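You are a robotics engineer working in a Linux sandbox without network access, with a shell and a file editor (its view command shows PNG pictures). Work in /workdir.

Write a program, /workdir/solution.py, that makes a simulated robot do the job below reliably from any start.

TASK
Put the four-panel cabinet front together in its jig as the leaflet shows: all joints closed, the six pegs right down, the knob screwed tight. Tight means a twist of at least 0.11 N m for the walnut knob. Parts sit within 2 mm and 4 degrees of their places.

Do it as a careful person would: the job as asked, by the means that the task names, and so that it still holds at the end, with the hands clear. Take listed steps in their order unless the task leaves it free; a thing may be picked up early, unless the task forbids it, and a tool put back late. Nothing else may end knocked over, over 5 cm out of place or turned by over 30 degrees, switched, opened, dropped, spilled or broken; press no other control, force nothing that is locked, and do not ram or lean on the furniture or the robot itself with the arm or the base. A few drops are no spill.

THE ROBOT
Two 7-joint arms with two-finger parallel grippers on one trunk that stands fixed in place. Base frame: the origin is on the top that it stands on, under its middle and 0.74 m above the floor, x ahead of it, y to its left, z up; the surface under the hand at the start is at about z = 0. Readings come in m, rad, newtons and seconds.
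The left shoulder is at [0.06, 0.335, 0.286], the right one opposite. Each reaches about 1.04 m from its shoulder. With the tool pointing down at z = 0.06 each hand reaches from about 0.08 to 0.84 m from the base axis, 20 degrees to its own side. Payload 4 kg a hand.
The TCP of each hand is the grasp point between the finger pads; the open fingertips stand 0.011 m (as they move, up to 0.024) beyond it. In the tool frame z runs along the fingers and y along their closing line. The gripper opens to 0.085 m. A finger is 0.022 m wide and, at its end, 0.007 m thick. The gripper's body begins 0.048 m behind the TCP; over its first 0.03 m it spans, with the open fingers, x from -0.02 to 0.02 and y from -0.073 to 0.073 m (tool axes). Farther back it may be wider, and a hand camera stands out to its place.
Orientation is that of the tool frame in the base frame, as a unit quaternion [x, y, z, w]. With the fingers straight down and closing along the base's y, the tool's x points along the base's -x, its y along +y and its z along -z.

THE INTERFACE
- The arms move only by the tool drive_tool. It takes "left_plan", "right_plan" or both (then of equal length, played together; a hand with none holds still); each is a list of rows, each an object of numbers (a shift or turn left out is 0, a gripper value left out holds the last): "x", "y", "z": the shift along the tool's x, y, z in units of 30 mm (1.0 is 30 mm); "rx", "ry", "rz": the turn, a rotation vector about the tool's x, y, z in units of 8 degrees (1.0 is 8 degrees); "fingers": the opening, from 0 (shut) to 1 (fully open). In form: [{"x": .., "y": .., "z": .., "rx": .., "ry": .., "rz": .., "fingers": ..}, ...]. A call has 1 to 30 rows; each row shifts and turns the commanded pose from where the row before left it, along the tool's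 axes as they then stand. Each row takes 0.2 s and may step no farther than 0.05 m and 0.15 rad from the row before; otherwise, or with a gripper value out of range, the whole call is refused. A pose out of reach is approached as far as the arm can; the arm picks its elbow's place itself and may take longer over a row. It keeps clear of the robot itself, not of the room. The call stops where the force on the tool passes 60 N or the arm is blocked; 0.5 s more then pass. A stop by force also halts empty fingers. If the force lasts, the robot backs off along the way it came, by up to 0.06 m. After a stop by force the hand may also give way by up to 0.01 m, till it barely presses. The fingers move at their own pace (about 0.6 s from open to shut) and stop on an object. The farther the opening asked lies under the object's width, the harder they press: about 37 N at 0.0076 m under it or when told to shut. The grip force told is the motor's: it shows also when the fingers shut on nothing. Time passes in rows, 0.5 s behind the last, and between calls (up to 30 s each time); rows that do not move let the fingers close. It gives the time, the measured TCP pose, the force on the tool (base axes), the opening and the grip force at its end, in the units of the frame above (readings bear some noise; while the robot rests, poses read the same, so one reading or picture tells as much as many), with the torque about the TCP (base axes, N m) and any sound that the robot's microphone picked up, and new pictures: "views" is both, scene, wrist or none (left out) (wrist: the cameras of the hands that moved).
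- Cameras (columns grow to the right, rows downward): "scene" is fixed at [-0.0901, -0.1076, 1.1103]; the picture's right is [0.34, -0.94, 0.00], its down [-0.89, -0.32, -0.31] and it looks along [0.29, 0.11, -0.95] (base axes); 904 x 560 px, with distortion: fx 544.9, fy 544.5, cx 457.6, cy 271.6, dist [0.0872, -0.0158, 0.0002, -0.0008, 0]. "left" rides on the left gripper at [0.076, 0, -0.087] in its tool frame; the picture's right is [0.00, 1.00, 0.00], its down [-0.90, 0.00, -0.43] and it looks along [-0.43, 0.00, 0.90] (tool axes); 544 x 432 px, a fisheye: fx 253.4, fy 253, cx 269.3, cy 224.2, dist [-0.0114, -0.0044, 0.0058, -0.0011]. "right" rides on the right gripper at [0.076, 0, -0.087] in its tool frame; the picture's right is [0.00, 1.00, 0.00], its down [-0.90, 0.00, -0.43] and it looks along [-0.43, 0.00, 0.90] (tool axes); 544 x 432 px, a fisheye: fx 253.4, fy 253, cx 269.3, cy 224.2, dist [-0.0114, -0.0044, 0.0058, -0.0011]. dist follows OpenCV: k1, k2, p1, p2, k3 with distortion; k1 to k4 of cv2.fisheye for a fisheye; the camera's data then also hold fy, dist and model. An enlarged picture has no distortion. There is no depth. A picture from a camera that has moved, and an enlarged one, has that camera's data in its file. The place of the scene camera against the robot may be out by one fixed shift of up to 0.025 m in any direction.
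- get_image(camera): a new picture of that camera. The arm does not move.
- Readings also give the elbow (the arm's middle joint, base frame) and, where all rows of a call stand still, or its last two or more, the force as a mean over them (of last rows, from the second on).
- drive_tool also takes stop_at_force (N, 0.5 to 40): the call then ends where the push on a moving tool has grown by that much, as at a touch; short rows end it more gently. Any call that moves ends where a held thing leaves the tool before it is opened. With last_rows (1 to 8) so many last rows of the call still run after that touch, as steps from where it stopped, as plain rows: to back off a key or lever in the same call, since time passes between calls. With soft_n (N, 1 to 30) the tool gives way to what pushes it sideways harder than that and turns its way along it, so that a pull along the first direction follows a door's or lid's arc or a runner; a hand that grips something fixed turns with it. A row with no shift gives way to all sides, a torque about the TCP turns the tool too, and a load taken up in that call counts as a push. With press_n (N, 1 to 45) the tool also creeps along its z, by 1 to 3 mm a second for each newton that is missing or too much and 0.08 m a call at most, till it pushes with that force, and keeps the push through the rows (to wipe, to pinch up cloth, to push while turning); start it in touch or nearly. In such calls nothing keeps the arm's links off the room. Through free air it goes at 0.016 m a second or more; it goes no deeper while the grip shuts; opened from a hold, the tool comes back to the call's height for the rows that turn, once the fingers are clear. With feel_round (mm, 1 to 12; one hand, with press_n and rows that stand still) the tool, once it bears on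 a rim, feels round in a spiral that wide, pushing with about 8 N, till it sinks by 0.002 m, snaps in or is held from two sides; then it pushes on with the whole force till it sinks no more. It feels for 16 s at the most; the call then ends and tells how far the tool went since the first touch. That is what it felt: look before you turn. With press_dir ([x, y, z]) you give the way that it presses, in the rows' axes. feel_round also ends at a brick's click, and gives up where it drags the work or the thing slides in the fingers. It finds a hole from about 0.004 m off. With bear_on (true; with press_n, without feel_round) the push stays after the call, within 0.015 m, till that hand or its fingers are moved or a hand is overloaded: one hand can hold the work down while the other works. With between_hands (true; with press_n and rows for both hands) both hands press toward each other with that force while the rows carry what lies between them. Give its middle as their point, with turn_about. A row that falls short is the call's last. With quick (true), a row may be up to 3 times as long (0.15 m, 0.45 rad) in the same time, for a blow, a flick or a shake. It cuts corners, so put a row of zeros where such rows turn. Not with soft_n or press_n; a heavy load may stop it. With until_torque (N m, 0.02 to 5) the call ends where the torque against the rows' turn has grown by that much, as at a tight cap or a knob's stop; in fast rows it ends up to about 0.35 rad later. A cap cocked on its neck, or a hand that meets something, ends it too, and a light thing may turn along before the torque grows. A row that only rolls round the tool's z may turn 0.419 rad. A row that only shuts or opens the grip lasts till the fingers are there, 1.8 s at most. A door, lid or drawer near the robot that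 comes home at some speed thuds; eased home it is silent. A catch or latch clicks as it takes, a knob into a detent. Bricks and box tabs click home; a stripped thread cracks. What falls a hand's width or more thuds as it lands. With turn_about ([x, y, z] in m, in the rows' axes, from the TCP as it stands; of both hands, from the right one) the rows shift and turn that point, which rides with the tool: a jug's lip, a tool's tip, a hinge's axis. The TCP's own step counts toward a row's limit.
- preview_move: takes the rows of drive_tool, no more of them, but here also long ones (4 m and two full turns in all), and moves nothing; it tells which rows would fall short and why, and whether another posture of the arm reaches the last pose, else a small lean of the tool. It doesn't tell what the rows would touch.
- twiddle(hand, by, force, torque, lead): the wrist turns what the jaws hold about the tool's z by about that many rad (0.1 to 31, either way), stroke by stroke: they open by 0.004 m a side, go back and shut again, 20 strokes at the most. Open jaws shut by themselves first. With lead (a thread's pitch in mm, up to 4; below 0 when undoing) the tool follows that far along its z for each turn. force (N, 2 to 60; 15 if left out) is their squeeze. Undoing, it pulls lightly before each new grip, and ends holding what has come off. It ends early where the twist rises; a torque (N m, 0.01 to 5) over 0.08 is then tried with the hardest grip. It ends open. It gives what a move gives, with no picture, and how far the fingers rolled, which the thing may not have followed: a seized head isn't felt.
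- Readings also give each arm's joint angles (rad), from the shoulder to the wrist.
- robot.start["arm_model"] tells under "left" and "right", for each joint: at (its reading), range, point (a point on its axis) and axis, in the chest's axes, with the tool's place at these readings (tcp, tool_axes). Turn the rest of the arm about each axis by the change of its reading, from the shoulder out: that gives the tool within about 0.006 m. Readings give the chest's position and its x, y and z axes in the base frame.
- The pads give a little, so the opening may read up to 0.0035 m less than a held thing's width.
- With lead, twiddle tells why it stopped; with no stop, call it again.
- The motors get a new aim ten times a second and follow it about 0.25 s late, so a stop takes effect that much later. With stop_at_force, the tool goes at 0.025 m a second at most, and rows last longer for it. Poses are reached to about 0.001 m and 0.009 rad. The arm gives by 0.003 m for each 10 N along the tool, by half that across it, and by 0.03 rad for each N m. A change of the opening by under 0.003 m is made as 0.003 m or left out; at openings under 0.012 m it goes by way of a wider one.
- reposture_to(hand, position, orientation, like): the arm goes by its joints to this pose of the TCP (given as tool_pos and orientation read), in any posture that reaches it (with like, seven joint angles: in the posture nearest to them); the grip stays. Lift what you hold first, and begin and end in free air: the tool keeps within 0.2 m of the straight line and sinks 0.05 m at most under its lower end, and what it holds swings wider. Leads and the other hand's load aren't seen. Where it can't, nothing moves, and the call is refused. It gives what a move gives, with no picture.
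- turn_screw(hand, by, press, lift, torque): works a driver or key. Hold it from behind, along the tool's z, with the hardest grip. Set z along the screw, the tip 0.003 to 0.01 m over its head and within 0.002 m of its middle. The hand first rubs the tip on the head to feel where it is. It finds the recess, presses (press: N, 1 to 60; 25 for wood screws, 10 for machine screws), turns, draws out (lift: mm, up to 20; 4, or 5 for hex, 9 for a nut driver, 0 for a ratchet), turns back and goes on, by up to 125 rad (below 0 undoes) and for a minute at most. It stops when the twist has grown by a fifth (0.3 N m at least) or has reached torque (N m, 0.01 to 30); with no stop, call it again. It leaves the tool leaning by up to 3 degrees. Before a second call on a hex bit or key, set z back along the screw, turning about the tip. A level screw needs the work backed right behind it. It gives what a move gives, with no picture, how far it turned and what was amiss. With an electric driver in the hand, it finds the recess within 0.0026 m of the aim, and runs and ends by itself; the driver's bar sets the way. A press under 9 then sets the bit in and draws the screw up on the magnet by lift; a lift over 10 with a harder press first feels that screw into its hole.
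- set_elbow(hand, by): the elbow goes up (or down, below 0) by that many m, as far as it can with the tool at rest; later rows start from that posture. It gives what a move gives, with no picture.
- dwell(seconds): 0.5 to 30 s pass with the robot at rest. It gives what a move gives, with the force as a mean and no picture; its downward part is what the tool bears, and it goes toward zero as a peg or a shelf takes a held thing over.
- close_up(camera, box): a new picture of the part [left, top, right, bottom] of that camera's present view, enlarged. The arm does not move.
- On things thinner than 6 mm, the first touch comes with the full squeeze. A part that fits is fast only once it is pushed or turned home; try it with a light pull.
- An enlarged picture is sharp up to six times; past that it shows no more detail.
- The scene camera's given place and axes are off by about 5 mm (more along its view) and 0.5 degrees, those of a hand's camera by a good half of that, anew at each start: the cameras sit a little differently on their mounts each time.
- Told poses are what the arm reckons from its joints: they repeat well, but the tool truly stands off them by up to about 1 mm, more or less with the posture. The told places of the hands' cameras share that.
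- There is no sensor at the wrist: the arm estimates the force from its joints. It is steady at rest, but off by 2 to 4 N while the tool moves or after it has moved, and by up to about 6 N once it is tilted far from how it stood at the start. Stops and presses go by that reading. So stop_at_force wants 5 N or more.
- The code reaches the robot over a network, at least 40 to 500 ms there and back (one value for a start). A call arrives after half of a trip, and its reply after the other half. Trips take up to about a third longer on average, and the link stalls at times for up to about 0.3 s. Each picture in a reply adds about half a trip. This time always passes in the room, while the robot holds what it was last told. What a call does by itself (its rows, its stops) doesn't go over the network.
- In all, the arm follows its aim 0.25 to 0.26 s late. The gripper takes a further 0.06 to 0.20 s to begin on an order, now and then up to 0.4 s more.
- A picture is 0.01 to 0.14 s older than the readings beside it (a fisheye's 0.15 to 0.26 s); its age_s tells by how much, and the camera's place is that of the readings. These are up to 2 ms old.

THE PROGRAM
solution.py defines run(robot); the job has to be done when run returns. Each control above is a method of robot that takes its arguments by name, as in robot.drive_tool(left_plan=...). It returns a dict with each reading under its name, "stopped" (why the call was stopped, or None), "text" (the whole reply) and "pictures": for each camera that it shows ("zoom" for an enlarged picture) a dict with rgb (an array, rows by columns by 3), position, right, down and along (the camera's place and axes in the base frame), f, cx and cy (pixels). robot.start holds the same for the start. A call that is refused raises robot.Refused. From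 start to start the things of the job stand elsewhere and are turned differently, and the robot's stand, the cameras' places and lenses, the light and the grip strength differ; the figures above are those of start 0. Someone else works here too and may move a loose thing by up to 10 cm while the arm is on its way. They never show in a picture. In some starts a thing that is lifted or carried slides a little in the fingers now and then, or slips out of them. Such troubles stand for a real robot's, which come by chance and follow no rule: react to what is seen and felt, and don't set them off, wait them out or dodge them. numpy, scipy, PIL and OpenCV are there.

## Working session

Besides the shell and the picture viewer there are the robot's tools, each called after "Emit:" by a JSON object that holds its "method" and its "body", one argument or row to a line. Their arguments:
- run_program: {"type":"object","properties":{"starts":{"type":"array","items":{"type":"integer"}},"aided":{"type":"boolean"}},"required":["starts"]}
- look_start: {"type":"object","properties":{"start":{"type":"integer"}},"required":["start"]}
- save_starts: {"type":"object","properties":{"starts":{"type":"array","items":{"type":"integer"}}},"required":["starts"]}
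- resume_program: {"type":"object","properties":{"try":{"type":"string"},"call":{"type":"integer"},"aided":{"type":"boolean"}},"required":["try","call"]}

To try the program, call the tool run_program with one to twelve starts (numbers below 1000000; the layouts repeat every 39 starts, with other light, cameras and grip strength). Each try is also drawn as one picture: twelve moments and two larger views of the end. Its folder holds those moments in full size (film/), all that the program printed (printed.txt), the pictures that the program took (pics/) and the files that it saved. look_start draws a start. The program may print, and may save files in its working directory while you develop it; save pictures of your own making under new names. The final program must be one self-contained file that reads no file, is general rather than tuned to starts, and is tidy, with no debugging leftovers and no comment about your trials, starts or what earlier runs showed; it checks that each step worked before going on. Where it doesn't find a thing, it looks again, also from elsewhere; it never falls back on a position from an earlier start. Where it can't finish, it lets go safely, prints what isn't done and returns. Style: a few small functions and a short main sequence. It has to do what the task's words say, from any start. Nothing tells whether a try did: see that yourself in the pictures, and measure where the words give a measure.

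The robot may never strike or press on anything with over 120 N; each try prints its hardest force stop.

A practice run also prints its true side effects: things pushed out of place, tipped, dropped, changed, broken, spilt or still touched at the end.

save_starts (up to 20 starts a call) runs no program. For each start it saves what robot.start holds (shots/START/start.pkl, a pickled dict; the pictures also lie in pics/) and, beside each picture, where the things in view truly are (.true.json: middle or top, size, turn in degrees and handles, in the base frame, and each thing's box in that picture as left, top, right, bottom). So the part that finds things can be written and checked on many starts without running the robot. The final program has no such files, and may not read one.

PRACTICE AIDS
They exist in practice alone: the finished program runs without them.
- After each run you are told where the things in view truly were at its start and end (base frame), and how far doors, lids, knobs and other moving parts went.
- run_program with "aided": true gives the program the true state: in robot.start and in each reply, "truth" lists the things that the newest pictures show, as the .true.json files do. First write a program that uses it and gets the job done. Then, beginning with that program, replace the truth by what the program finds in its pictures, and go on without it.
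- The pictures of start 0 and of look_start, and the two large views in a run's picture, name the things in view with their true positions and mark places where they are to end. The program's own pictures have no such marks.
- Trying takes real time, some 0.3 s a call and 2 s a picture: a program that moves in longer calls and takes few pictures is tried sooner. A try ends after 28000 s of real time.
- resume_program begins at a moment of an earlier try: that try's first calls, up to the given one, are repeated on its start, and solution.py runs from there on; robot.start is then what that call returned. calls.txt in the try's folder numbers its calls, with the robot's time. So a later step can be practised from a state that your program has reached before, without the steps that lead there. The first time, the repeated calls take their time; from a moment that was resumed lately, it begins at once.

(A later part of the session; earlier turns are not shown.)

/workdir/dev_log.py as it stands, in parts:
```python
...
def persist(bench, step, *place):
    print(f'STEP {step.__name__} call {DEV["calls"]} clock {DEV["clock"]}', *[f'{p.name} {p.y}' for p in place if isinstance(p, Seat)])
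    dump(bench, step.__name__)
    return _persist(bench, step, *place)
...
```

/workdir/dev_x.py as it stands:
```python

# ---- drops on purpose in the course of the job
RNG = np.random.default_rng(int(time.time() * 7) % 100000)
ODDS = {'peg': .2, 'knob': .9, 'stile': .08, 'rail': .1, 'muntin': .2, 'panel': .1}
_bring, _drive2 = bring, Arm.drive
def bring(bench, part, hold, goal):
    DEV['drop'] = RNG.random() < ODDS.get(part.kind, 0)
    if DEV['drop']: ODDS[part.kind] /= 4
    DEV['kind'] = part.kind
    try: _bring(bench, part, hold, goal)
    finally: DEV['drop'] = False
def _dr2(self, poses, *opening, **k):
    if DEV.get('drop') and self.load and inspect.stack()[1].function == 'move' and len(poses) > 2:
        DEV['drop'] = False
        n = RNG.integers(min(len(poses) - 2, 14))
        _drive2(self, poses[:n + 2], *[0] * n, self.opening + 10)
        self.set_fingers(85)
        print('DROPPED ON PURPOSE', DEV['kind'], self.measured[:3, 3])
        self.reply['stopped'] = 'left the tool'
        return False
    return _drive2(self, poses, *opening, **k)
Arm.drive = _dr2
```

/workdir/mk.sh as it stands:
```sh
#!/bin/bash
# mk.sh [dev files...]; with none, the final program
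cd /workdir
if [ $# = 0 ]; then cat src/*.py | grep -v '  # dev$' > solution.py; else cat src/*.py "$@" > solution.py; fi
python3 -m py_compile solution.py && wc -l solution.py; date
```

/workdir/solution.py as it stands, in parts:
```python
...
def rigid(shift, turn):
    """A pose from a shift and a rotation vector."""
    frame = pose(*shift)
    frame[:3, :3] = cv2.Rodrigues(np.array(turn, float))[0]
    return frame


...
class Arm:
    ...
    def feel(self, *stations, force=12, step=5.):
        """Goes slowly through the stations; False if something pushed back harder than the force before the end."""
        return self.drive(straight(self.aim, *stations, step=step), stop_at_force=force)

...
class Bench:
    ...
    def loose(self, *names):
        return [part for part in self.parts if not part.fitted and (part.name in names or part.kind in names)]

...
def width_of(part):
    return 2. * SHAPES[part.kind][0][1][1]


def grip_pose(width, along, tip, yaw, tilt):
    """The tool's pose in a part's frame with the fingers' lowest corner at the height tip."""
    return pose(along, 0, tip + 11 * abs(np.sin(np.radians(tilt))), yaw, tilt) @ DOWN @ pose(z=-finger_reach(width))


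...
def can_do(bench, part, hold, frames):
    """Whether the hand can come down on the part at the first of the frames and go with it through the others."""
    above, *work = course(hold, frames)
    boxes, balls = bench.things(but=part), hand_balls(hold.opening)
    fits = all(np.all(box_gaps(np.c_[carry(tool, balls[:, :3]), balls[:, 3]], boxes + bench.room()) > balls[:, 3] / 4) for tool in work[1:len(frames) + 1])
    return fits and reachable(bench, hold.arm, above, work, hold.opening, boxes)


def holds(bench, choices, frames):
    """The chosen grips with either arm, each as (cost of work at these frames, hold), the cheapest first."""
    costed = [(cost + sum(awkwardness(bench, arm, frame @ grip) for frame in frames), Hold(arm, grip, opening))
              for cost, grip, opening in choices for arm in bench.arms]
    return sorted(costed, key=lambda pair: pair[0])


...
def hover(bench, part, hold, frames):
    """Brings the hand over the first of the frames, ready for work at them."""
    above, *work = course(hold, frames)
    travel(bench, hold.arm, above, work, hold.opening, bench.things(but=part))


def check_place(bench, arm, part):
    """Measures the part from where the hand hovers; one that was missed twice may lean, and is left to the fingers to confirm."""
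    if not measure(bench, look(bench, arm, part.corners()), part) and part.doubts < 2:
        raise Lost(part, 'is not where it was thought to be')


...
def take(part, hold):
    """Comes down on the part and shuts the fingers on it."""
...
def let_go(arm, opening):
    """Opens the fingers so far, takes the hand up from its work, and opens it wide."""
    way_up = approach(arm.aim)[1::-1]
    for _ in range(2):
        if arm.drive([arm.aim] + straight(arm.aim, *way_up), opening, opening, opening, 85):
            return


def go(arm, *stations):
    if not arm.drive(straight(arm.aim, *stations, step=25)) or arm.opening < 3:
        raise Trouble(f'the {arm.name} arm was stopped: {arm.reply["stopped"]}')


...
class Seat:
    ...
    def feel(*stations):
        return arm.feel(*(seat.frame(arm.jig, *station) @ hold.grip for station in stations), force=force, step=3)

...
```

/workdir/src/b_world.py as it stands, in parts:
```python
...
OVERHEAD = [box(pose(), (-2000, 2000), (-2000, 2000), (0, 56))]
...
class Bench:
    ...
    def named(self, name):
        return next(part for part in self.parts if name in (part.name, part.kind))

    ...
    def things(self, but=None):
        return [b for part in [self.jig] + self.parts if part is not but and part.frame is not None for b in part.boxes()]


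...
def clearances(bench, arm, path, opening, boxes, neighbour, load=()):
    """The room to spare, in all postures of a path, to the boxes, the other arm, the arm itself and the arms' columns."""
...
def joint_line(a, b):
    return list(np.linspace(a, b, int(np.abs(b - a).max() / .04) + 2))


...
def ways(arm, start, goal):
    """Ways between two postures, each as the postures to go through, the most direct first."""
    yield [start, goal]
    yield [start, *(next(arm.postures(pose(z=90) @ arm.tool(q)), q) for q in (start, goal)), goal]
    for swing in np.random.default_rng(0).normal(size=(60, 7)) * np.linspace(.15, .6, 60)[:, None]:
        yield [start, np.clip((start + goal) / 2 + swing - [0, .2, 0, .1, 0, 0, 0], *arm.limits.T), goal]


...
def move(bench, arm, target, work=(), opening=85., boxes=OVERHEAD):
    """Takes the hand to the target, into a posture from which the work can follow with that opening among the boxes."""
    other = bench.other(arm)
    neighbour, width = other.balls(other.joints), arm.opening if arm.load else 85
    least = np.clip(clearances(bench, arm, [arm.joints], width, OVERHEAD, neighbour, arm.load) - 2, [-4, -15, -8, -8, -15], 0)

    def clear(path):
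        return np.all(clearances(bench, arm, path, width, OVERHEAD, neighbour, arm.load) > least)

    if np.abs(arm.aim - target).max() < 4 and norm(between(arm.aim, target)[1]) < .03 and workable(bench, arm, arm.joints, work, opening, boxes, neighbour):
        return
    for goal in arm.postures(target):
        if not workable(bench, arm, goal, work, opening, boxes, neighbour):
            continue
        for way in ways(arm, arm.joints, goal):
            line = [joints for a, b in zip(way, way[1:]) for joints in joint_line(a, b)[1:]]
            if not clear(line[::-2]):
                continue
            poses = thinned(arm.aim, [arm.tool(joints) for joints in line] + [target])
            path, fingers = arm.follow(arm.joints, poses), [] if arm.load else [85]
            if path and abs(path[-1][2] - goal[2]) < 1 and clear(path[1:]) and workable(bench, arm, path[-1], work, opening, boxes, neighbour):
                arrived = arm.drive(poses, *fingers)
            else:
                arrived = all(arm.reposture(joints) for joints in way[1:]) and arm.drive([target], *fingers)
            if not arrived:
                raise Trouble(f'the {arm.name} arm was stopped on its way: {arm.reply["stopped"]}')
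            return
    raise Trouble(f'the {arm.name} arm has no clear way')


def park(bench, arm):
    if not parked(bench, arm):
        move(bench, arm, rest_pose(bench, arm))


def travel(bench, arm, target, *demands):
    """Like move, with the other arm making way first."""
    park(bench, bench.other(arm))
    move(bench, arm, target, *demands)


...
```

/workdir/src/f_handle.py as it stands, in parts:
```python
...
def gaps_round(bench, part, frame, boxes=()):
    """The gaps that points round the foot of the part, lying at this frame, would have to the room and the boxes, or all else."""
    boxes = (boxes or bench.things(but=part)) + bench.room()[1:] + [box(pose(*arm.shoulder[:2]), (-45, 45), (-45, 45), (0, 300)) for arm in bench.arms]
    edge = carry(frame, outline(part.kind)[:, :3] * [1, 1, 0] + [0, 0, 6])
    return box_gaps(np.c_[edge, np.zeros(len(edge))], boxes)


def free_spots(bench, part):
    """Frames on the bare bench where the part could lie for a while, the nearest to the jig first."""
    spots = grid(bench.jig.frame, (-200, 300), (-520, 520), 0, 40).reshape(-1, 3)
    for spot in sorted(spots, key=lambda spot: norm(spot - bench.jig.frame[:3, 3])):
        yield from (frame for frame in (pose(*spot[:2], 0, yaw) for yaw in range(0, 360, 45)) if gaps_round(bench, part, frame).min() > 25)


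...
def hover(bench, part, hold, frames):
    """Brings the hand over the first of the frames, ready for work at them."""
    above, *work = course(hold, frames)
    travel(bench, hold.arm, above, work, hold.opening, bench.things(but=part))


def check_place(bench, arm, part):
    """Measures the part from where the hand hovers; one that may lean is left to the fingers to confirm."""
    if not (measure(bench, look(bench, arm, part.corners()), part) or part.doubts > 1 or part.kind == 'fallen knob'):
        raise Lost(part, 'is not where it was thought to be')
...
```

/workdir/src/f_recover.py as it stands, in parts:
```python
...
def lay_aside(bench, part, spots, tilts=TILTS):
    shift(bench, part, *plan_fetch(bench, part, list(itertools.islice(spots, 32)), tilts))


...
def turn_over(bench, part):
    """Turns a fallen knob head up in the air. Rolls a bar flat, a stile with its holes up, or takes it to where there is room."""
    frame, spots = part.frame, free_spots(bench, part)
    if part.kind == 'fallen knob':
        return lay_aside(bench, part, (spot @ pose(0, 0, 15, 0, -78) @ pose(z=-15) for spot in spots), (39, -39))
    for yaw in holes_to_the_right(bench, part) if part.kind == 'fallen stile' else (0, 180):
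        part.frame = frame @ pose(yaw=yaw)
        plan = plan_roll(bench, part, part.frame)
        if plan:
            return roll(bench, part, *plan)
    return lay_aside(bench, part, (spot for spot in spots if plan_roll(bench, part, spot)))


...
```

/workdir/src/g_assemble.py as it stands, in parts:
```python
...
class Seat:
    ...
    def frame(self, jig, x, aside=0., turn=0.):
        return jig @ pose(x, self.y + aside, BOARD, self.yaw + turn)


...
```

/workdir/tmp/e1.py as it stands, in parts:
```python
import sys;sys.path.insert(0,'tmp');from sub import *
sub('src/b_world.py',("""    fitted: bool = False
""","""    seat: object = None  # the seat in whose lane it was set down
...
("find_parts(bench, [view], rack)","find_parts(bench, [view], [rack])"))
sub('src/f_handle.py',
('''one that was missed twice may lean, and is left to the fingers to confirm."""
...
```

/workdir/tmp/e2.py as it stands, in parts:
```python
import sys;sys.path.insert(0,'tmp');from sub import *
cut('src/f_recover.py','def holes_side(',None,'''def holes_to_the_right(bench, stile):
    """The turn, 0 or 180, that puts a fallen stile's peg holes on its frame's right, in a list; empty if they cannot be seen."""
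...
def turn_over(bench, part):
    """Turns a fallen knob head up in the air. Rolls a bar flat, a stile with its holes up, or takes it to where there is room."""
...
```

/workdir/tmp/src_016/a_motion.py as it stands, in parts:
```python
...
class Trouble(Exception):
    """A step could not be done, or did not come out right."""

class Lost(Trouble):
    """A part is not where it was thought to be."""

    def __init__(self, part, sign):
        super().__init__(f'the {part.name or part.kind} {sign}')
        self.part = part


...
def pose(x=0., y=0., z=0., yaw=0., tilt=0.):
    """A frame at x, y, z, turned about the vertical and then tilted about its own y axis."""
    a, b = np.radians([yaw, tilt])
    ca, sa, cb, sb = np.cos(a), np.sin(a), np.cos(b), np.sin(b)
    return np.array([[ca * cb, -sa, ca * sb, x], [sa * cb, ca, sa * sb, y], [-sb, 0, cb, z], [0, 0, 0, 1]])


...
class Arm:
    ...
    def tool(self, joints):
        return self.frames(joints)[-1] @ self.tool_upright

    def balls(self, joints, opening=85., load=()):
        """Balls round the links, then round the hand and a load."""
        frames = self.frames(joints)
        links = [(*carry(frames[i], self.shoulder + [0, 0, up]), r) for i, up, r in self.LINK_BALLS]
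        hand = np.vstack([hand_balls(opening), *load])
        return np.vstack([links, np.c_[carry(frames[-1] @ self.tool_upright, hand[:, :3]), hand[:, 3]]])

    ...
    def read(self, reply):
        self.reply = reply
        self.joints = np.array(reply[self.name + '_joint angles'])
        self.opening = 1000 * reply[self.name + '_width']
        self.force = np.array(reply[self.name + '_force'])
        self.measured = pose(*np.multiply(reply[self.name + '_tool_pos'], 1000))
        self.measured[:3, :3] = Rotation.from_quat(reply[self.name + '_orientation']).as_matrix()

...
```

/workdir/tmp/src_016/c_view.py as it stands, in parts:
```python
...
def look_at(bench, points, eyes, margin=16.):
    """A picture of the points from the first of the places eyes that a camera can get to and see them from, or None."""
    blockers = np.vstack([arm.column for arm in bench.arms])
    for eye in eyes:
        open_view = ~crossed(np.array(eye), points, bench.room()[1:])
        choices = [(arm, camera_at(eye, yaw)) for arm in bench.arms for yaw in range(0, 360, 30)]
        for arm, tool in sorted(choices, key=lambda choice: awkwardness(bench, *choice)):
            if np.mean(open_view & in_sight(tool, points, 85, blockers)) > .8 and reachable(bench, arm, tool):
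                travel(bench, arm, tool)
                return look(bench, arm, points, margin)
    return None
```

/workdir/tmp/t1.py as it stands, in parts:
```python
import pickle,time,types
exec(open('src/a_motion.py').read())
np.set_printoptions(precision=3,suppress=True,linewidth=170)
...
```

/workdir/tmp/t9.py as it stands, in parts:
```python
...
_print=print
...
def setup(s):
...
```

```bash
cd /workdir && cat > tmp/t36.py <<'EOF'
import sys;A=sys.argv[1:];sys.argv=sys.argv[:1];__name__='x'
exec(open('tmp/t9.py').read())
import types
relocate=lambda *a:None;find_parts=lambda *a:True
look=lambda b,a,*x:types.SimpleNamespace(arm=a,colours=lambda p:np.zeros((3,)+p.shape[:2]))
def print(*a,**k):
    if a[0] not in('HOLES','SET RIGHT'): _print(*a,**k)
LOG=[]
def wrap(n):
    f=globals()[n]
    def g(*a,**k):
        LOG.append(n);return f(*a,**k)
    globals()[n]=g
for n in('roll','shift','drag'): wrap(n)
rng=np.random.default_rng(1)
for s in map(int,A):
  for kind in('knob','knob','stile','stile','rail','muntin'):
    robot,bench=setup(s);park(bench,bench.arms[0]);park(bench,bench.arms[1])
    p=bench.named(kind);p.kind='fallen '+kind
    while True:
        f=pose(*(p.frame[:2,3]+rng.normal(size=2)*60),0,rng.uniform(0,360))
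        if gaps_round(bench,p,f).min()>3 and bench.jig.frame[1,3]+590>f[1,3]: break
    p.frame=f;t=time.time();LOG.clear()
    try:
        turn_over(bench,p)
        if kind!='knob' and 'roll' not in LOG: turn_over(bench,p)
    except Trouble as e: LOG.append(str(e))
    print(s,kind,f[:2,3].round(),LOG,p.frame[:2,3].round(),round(time.time()-t,1),flush=True)
EOF
(timeout 550 python3 tmp/t36.py 1 7 22 30 > tmp/a.txt 2>&1 &) ; timeout 550 python3 tmp/t36.py 3 13 26 36; sleep 5; cat tmp/a.txt
```

```text
3 knob [ 481. -225.] ['shift', 'shift'] [143.  10.] 1.2
3 knob [ 531. -258.] ['shift', 'the left arm has no clear way'] [ 531. -258.] 2.7
3 stile [351. 303.] ['shift', 'roll'] [353. 620.] 8.4
3 stile [292. 311.] ['shift', 'roll'] [353. 620.] 8.1
3 rail [410. 479.] ['roll'] [410. 479.] 0.1
3 muntin [79. 98.] ['roll'] [79. 98.] 0.2
13 knob [ 396. -457.] ['shift', 'shift'] [153. -15.] 1.3
13 knob [ 403. -327.] ['shift', 'shift'] [153. -15.] 1.2
13 stile [251. 220.] ['shift', 'roll'] [113. -80.] 9.2
13 stile [377. 222.] ['shift', 'roll'] [113. -80.] 9.4
13 rail [251. 379.] ['roll'] [251. 379.] 0.1
13 muntin [ 386. -259.] ['shift', 'roll'] [153. -80.] 17.0
26 knob [ 393. -524.] ['shift', 'shift'] [153. -15.] 1.5
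26 knob [ 480. -432.] ['shift', 'shift'] [153. -15.] 1.5
26 stile [ 72. 215.] ['roll'] [ 72. 215.] 0.3
26 stile [127. 158.] ['shift', 'roll'] [113. 120.] 9.2
26 rail [174. 436.] ['roll'] [174. 436.] 0.1
26 muntin [ 551. -377.] ['shift', 'roll'] [153.  80.] 9.2
36 knob [ 517. -365.] ['shift', 'shift'] [153. -15.] 1.4
36 knob [ 471. -362.] ['shift', 'shift'] [153. -15.] 1.5
36 stile [155. 179.] ['the right arm has no clear way'] [155. 179.] 1.1
36 stile [204. 227.] ['roll'] [204. 227.] 0.2
36 rail [249. 480.] ['roll'] [249. 480.] 0.1
36 muntin [ 249. -470.] ['roll'] [ 249. -470.] 0.3
1 knob [ 534. -311.] ['shift', 'shift'] [153. -15.] 1.3
1 knob [ 481. -325.] ['shift', 'shift'] [153. -15.] 1.2
1 stile [482.  84.] ['drag', 'the plain stile had to be drawn clear'] [517. 144.] 7.2
1 stile [510.  38.] ['shift', 'roll'] [513. 240.] 7.0
1 rail [248. 286.] ['shift', 'roll'] [113.  80.] 10.5
1 muntin [ 463. -484.] ['shift', 'roll'] [153.  80.] 13.7
7 knob [ 478. -379.] ['shift'] [ 143. -130.] 0.8
7 knob [ 464. -429.] ['shift', 'shift'] [ 143. -130.] 1.5
7 stile [244. 388.] ['shift', 'roll'] [393. 520.] 13.7
7 stile [344. 242.] ['drag', 'the plain stile had to be drawn clear'] [283. 207.] 14.3
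7 rail [159. 430.] ['roll'] [159. 430.] 0.1
7 muntin [172. -63.] ['shift', 'roll'] [153.  80.] 16.8
22 knob [ 561. -577.] ['shift', 'shift'] [ 143. -250.] 1.7
22 knob [ 553. -541.] ['shift', 'shift'] [ 143. -250.] 1.7
22 stile [ 507. -297.] ['shift', 'roll'] [ 113. -600.] 7.2
```

```bash
cd /workdir && sed -i 's/    except Trouble as e: LOG.append(str(e))/    except Trouble as e:\n        LOG.append(str(e));LOG.append([f.name for f in traceback.extract_tb(e.__traceback__)]);tb=e.__traceback__\n        while tb.tb_next: tb=tb.tb_next\n        L=tb.tb_frame.f_locals\n        if "least" in L: a=L["arm"];print("   ",a.joints,a.aim[:3,3],a.aim[:3,2],"->",L["target"][:3,3],L["target"][:3,2],L["least"],[(q,workable(bench,a,q,L["work"],L["opening"],L["boxes"],L["neighbour"]),clearances(bench,a,[q],L["width"],OVERHEAD,L["neighbour"],a.load)) for q in a.postures(L["target"])])/' tmp/t36.py && timeout 550 python3 tmp/t36.py 3 13 26 36 | grep -B1 'clear way'
```

```text
    [-0.95 -0.12 -0.28  1.76 -0.06  1.06  0.07] [380. 560. 400.] [ 0.34  0.25 -0.91] -> [ 471.04 -272.86  109.2 ] [ 0.61  0.15 -0.78] [0. 0. 0. 0. 0.] [(array([ 1.24,  1.17, -0.  ,  0.72,  0.72,  1.27, -1.71]), np.True_, array([ 38.2 ,  32.67, 357.5 , 141.03, 145.61])), (array([ 1.39,  1.19,  0.5 ,  0.73,  0.23,  1.18, -1.53]), np.True_, array([ 38.17,  32.75, 357.98, 139.87, 145.6 ])), (array([ 1.1 ,  1.22, -0.5 ,  0.71,  1.17,  1.42, -1.82]), np.True_, array([ 38.2 ,  31.21, 355.49, 141.03, 145.59])), (array([ 1.51,  1.28,  1.  ,  0.75, -0.29,  1.19, -1.32]), np.True_, array([ 38.05,  32.92, 356.75, 125.05, 145.59])), (array([ 1.  ,  1.33, -0.99,  0.7 , -1.52, -1.6 ,  1.28]), np.True_, array([ 38.19,  32.15, 352.11, 138.21, 145.51]))]
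3 knob [ 531. -258.] ['shift', 'the left arm has no clear way', ['<module>', 'turn_over', 'lay_aside', 'g', 'shift', 'bring', 'hover', 'travel', 'move']] [ 531. -258.] 3.0
--
    [ 0.52 -0.35  0.5   1.89  0.31  1.15 -0.35] [ 380. -420.  400.] [ 0.41 -0.11 -0.91] -> [-72.42 271.66 173.  ] [ 0.  0. -1.] [0. 0. 0. 0. 0.] [(array([ 1.58,  0.89, -0.5 ,  0.99,  0.39,  1.34,  2.71]), np.True_, array([ 67.37,   6.91, 295.08,  21.09,   3.09])), (array([ 1.43,  1.02, -0.99,  0.98,  0.8 ,  1.47,  2.51]), np.True_, array([ 92.43,   7.06, 286.9 ,  21.17,   3.17]))]
36 stile [155. 179.] ['the right arm has no clear way', ['<module>', 'turn_over', 'holes_to_the_right', 'look_beside', 'look_at', 'travel', 'move']] [155. 179.] 1.0
```

```bash
cd /workdir && cat > tmp/t37.py <<'EOF'
import sys;sys.argv=sys.argv[:1];__name__='x'
exec(open('tmp/t9.py').read())
robot,bench=setup(3);park(bench,bench.arms[0]);park(bench,bench.arms[1])
a=bench.arms[0];o=bench.arms[1];nb=o.balls(o.joints)
print(a.joints,o.joints,o.aim[:3,3])
goal=np.array([1.24,1.17,0,.72,.72,1.27,-1.71])
for i,way in enumerate(ways(a,a.joints,goal)):
    line=[q for x,y in zip(way,way[1:]) for q in joint_line(x,y)[1:]]
    C=np.array([clearances(bench,a,[q],85,OVERHEAD,nb) for q in line])
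    if i<8 or C.min()>0: print(i,C.min(0),C.argmin(0),len(line),a.tool(line[C[:,0].argmin()])[:3,3])
EOF
python3 tmp/t37.py
```

```text
[-0.95 -0.12 -0.28  1.76 -0.06  1.06  0.07] [-0.32 -0.31 -0.21  1.89 -0.13  1.12  0.16] [ 380. -320.  400.]
0 [-16.63 -67.45 233.23 141.44 145.93] [34 50  0 54 54] 55 [664.64 120.55 250.75]
1 [ 15.41 -75.04 234.04 141.44 145.93] [35 52  0 59 59] 60 [658.56 172.88 363.9 ]
2 [  9.11 -73.31 233.56 141.44 145.93] [40 51  0 55 55] 56 [657.48  15.77 306.49]
3 [ 40.3  -79.2  234.37 141.44 145.93] [55 51  0 55 55] 56 [ 471.62 -272.17  111.32]
4 [  8.33 -76.51 234.44 141.44 145.93] [41 51  0 55 55] 56 [659.63 -10.46 307.66]
5 [ 40.3  -77.89 232.62 141.44 145.93] [57 53  0 57 57] 58 [ 471.62 -272.17  111.32]
6 [ 13.57 -70.89 234.04 141.44 145.93] [39 51  0 55 55] 56 [645.62 -12.24 289.7 ]
7 [ 21.46 -70.25 233.12 141.44 145.93] [38 55  0 59 59] 60 [695.36  80.08 419.46]
```

```bash
cd /workdir && cat > tmp/e3.py <<'EOF'
import sys;sys.path.insert(0,'tmp');from sub import *
sub('src/f_handle.py',("""    travel(bench, hold.arm, above, work, hold.opening, bench.things(but=part))
""","""    try:
        travel(bench, hold.arm, above, work, hold.opening, bench.things(but=part))
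    except Trouble:
        hold.arm.mishaps += [frame @ hold.grip for frame in frames]
        raise
"""))
sub('src/a_motion.py',('''class Lost(Trouble):''','''class NoWay(Trouble):
    """An arm has no clear way to a pose that it could work in."""


class Lost(Trouble):'''))
sub('src/b_world.py',("raise Trouble(f'the {arm.name} arm has no clear way')","raise NoWay(f'the {arm.name} arm has no clear way')"))
sub('src/c_view.py',("""                travel(bench, arm, tool)
                return look(bench, arm, points, margin)
""","""                with contextlib.suppress(NoWay):
                    travel(bench, arm, tool)
                    return look(bench, arm, points, margin)
"""))
sub('src/f_recover.py',("frame, spots = part.frame, free_spots(bench, part)","frame, spots = part.frame, itertools.islice(free_spots(bench, part), 0, None, 11)"),
 ("list(itertools.islice(spots, 32))","list(itertools.islice(spots, 48))"))
EOF
python3 tmp/e3.py; (timeout 550 python3 tmp/t36.py 1 7 22 30 > tmp/a.txt 2>&1 &) ; timeout 550 python3 tmp/t36.py 3 13 26 36 | cut -c1-200; sleep 5; cut -c1-200 tmp/a.txt
```

```text
3 knob [ 481. -225.] ['shift', 'shift'] [ 103. -190.] 3.3
    [-0.95 -0.12 -0.28  1.76 -0.06  1.06  0.07] [380. 560. 400.] [ 0.34  0.25 -0.91] -> [ 471.04 -272.86  109.2 ] [ 0.61  0.15 -0.78] [0. 0. 0. 0. 0.] [(array([ 1.24,  1.17, -0.  ,  0.72,  0.72,  1.27
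3 knob [ 531. -258.] ['shift', 'the left arm has no clear way', ['<module>', 'turn_over', 'lay_aside', 'g', 'shift', 'bring', 'hover', 'travel', 'move']] [ 531. -258.] 4.7
3 stile [351. 303.] ['shift', 'roll'] [593. 420.] 3.7
3 stile [292. 311.] ['shift', 'roll'] [593. 420.] 3.7
3 rail [410. 479.] ['roll'] [410. 479.] 0.1
3 muntin [79. 98.] ['roll'] [79. 98.] 0.2
13 knob [ 396. -457.] ['shift', 'shift'] [103.  30.] 3.5
13 knob [ 403. -327.] ['shift', 'shift'] [103.  30.] 3.4
13 stile [251. 220.] ['shift', 'roll'] [593. 520.] 3.3
13 stile [377. 222.] ['shift', 'roll'] [593. 520.] 3.2
13 rail [251. 379.] ['roll'] [251. 379.] 0.1
13 muntin [ 386. -259.] ['shift', 'roll'] [ 593. -440.] 7.4
26 knob [ 393. -524.] ['shift', 'shift'] [ 138. -400.] 3.5
26 knob [ 480. -432.] ['shift', 'shift'] [ 138. -400.] 3.5
26 stile [ 72. 215.] ['roll'] [ 72. 215.] 0.3
26 stile [127. 158.] ['shift', 'shift', 'roll'] [313. 520.] 5.1
26 rail [174. 436.] ['roll'] [174. 436.] 0.1
26 muntin [ 551. -377.] ['shift', 'roll'] [ 513. -480.] 7.6
36 knob [ 517. -365.] ['shift', 'shift'] [ 258. -280.] 3.5
36 knob [ 471. -362.] ['shift', 'shift'] [ 258. -280.] 3.4
36 stile [155. 179.] ['shift', 'roll'] [353. 520.] 6.8
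36 stile [204. 227.] ['roll'] [204. 227.] 0.1
36 rail [249. 480.] ['roll'] [249. 480.] 0.1
36 muntin [ 249. -470.] ['roll'] [ 249. -470.] 0.2
1 knob [ 534. -311.] ['shift', 'shift'] [ 218. -280.] 3.3
1 knob [ 481. -325.] ['shift', 'shift'] [ 218. -280.] 3.3
1 stile [482.  84.] ['drag', 'the plain stile had to be drawn clear', ['<module>', 'turn_over', 'lay_aside', 'plan_fetch', 'g', 'drag']] [517. 144.] 3.5
1 stile [510.  38.] ['shift', 'roll'] [473. 480.] 3.3
1 rail [248. 286.] ['shift', 'roll'] [113.  80.] 5.2
1 muntin [ 463. -484.] ['shift', 'roll'] [153.  80.] 7.3
7 knob [ 478. -379.] ['shift'] [ 153. -135.] 2.8
7 knob [ 464. -429.] ['shift', 'shift'] [ 153. -135.] 3.2
7 stile [244. 388.] ['shift', 'roll'] [393. 520.] 3.7
7 stile [344. 242.] ['drag', 'the plain stile had to be drawn clear', ['<module>', 'turn_over', 'lay_aside', 'plan_fetch', 'g', 'drag']] [283. 207.] 3.9
7 rail [159. 430.] ['roll'] [159. 430.] 0.1
7 muntin [172. -63.] ['shift', 'roll'] [353. 440.] 8.7
22 knob [ 561. -577.] ['shift', 'shift'] [243. 130.] 3.6
22 knob [ 553. -541.] ['shift', 'shift'] [243. 130.] 3.8
22 stile [ 507. -297.] ['shift', 'roll'] [ 153. -640.] 4.6
22 stile [ 482. -247.] ['drag', 'the plain stile had to be drawn clear', ['<module>', 'turn_over', 'lay_aside', 'plan_fetch', 'g', 'drag']] [ 517. -186.] 4.9
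22 rail [279. 120.] ['roll'] [279. 120.] 0.1
22 muntin [ 185. -545.] ['roll'] [ 185. -545.] 0.1
30 knob [ 530. -395.] ['shift', 'shift'] [ 218. -360.] 3.6
30 knob [ 529. -360.] ['shift', 'shift'] [ 218. -360.] 3.6
30 stile [442. 214.] ['shift', 'roll'] [473. 360.] 4.3
30 stile [508. 175.] ['roll'] [508. 175.] 0.1
```

```bash
cd /workdir && cat >> dev_x.py <<'EOF'
def test_roll(bench, kind):
    for part in bench.loose(kind)[::RNG.choice([1, -1])]:
        for side in (1, -1)[::RNG.choice([1, -1])]:
            w = width_of(part) / 2
            track = [part.frame @ rigid((0, w * side, up), (-side * angle, 0, 0)) @ pose(y=-w * side) for angle, up in zip(np.linspace(0, 1.03 if kind == 'muntin' else 1.2, 5), np.linspace(0, 4 if kind == 'muntin' else 14, 5))]
            hold = next((h for _, h in holds(bench, [(0, grip_pose(2 * w, a, 13, y, 0), 2 * w + 8) for y in (0, 180) for a in (0, 30, -30)], [part.frame]) if can_do(bench, part, h, track)), None)
            if hold and gaps_round(bench, part, part.frame @ pose(y=35 * side)).min() > 5:
                hover(bench, part, hold, track); check_place(bench, hold.arm, part)
                moved = part.frame @ inv(track[0])
                take(part, hold)
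                hold.arm.feel(*(moved @ f @ hold.grip for f in track[1:]), force=20)
                let_go(hold.arm, hold.opening); go(hold.arm, pose(z=70) @ hold.arm.aim)
                print('DROPPED ON ITS SIDE', kind)
                raise Lost(part, 'was tipped on purpose')
_assemble = assemble
def assemble(bench):
    once = [1]
    def provoke(bench):
        if once: once.pop(); test_roll(bench, 'stile')
    persist(bench, provoke)
    _assemble(bench)
EOF
sed -i "s/^ODDS = .*/ODDS = {'peg': .25, 'knob': .8, 'stile': .04, 'rail': .07, 'muntin': .15, 'panel': .07}/" dev_x.py && ./mk.sh dev_log.py dev_x.py && python3 -m pyflakes solution.py 2>/dev/null | head
```

```text
1763 solution.py
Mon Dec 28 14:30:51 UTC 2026
```

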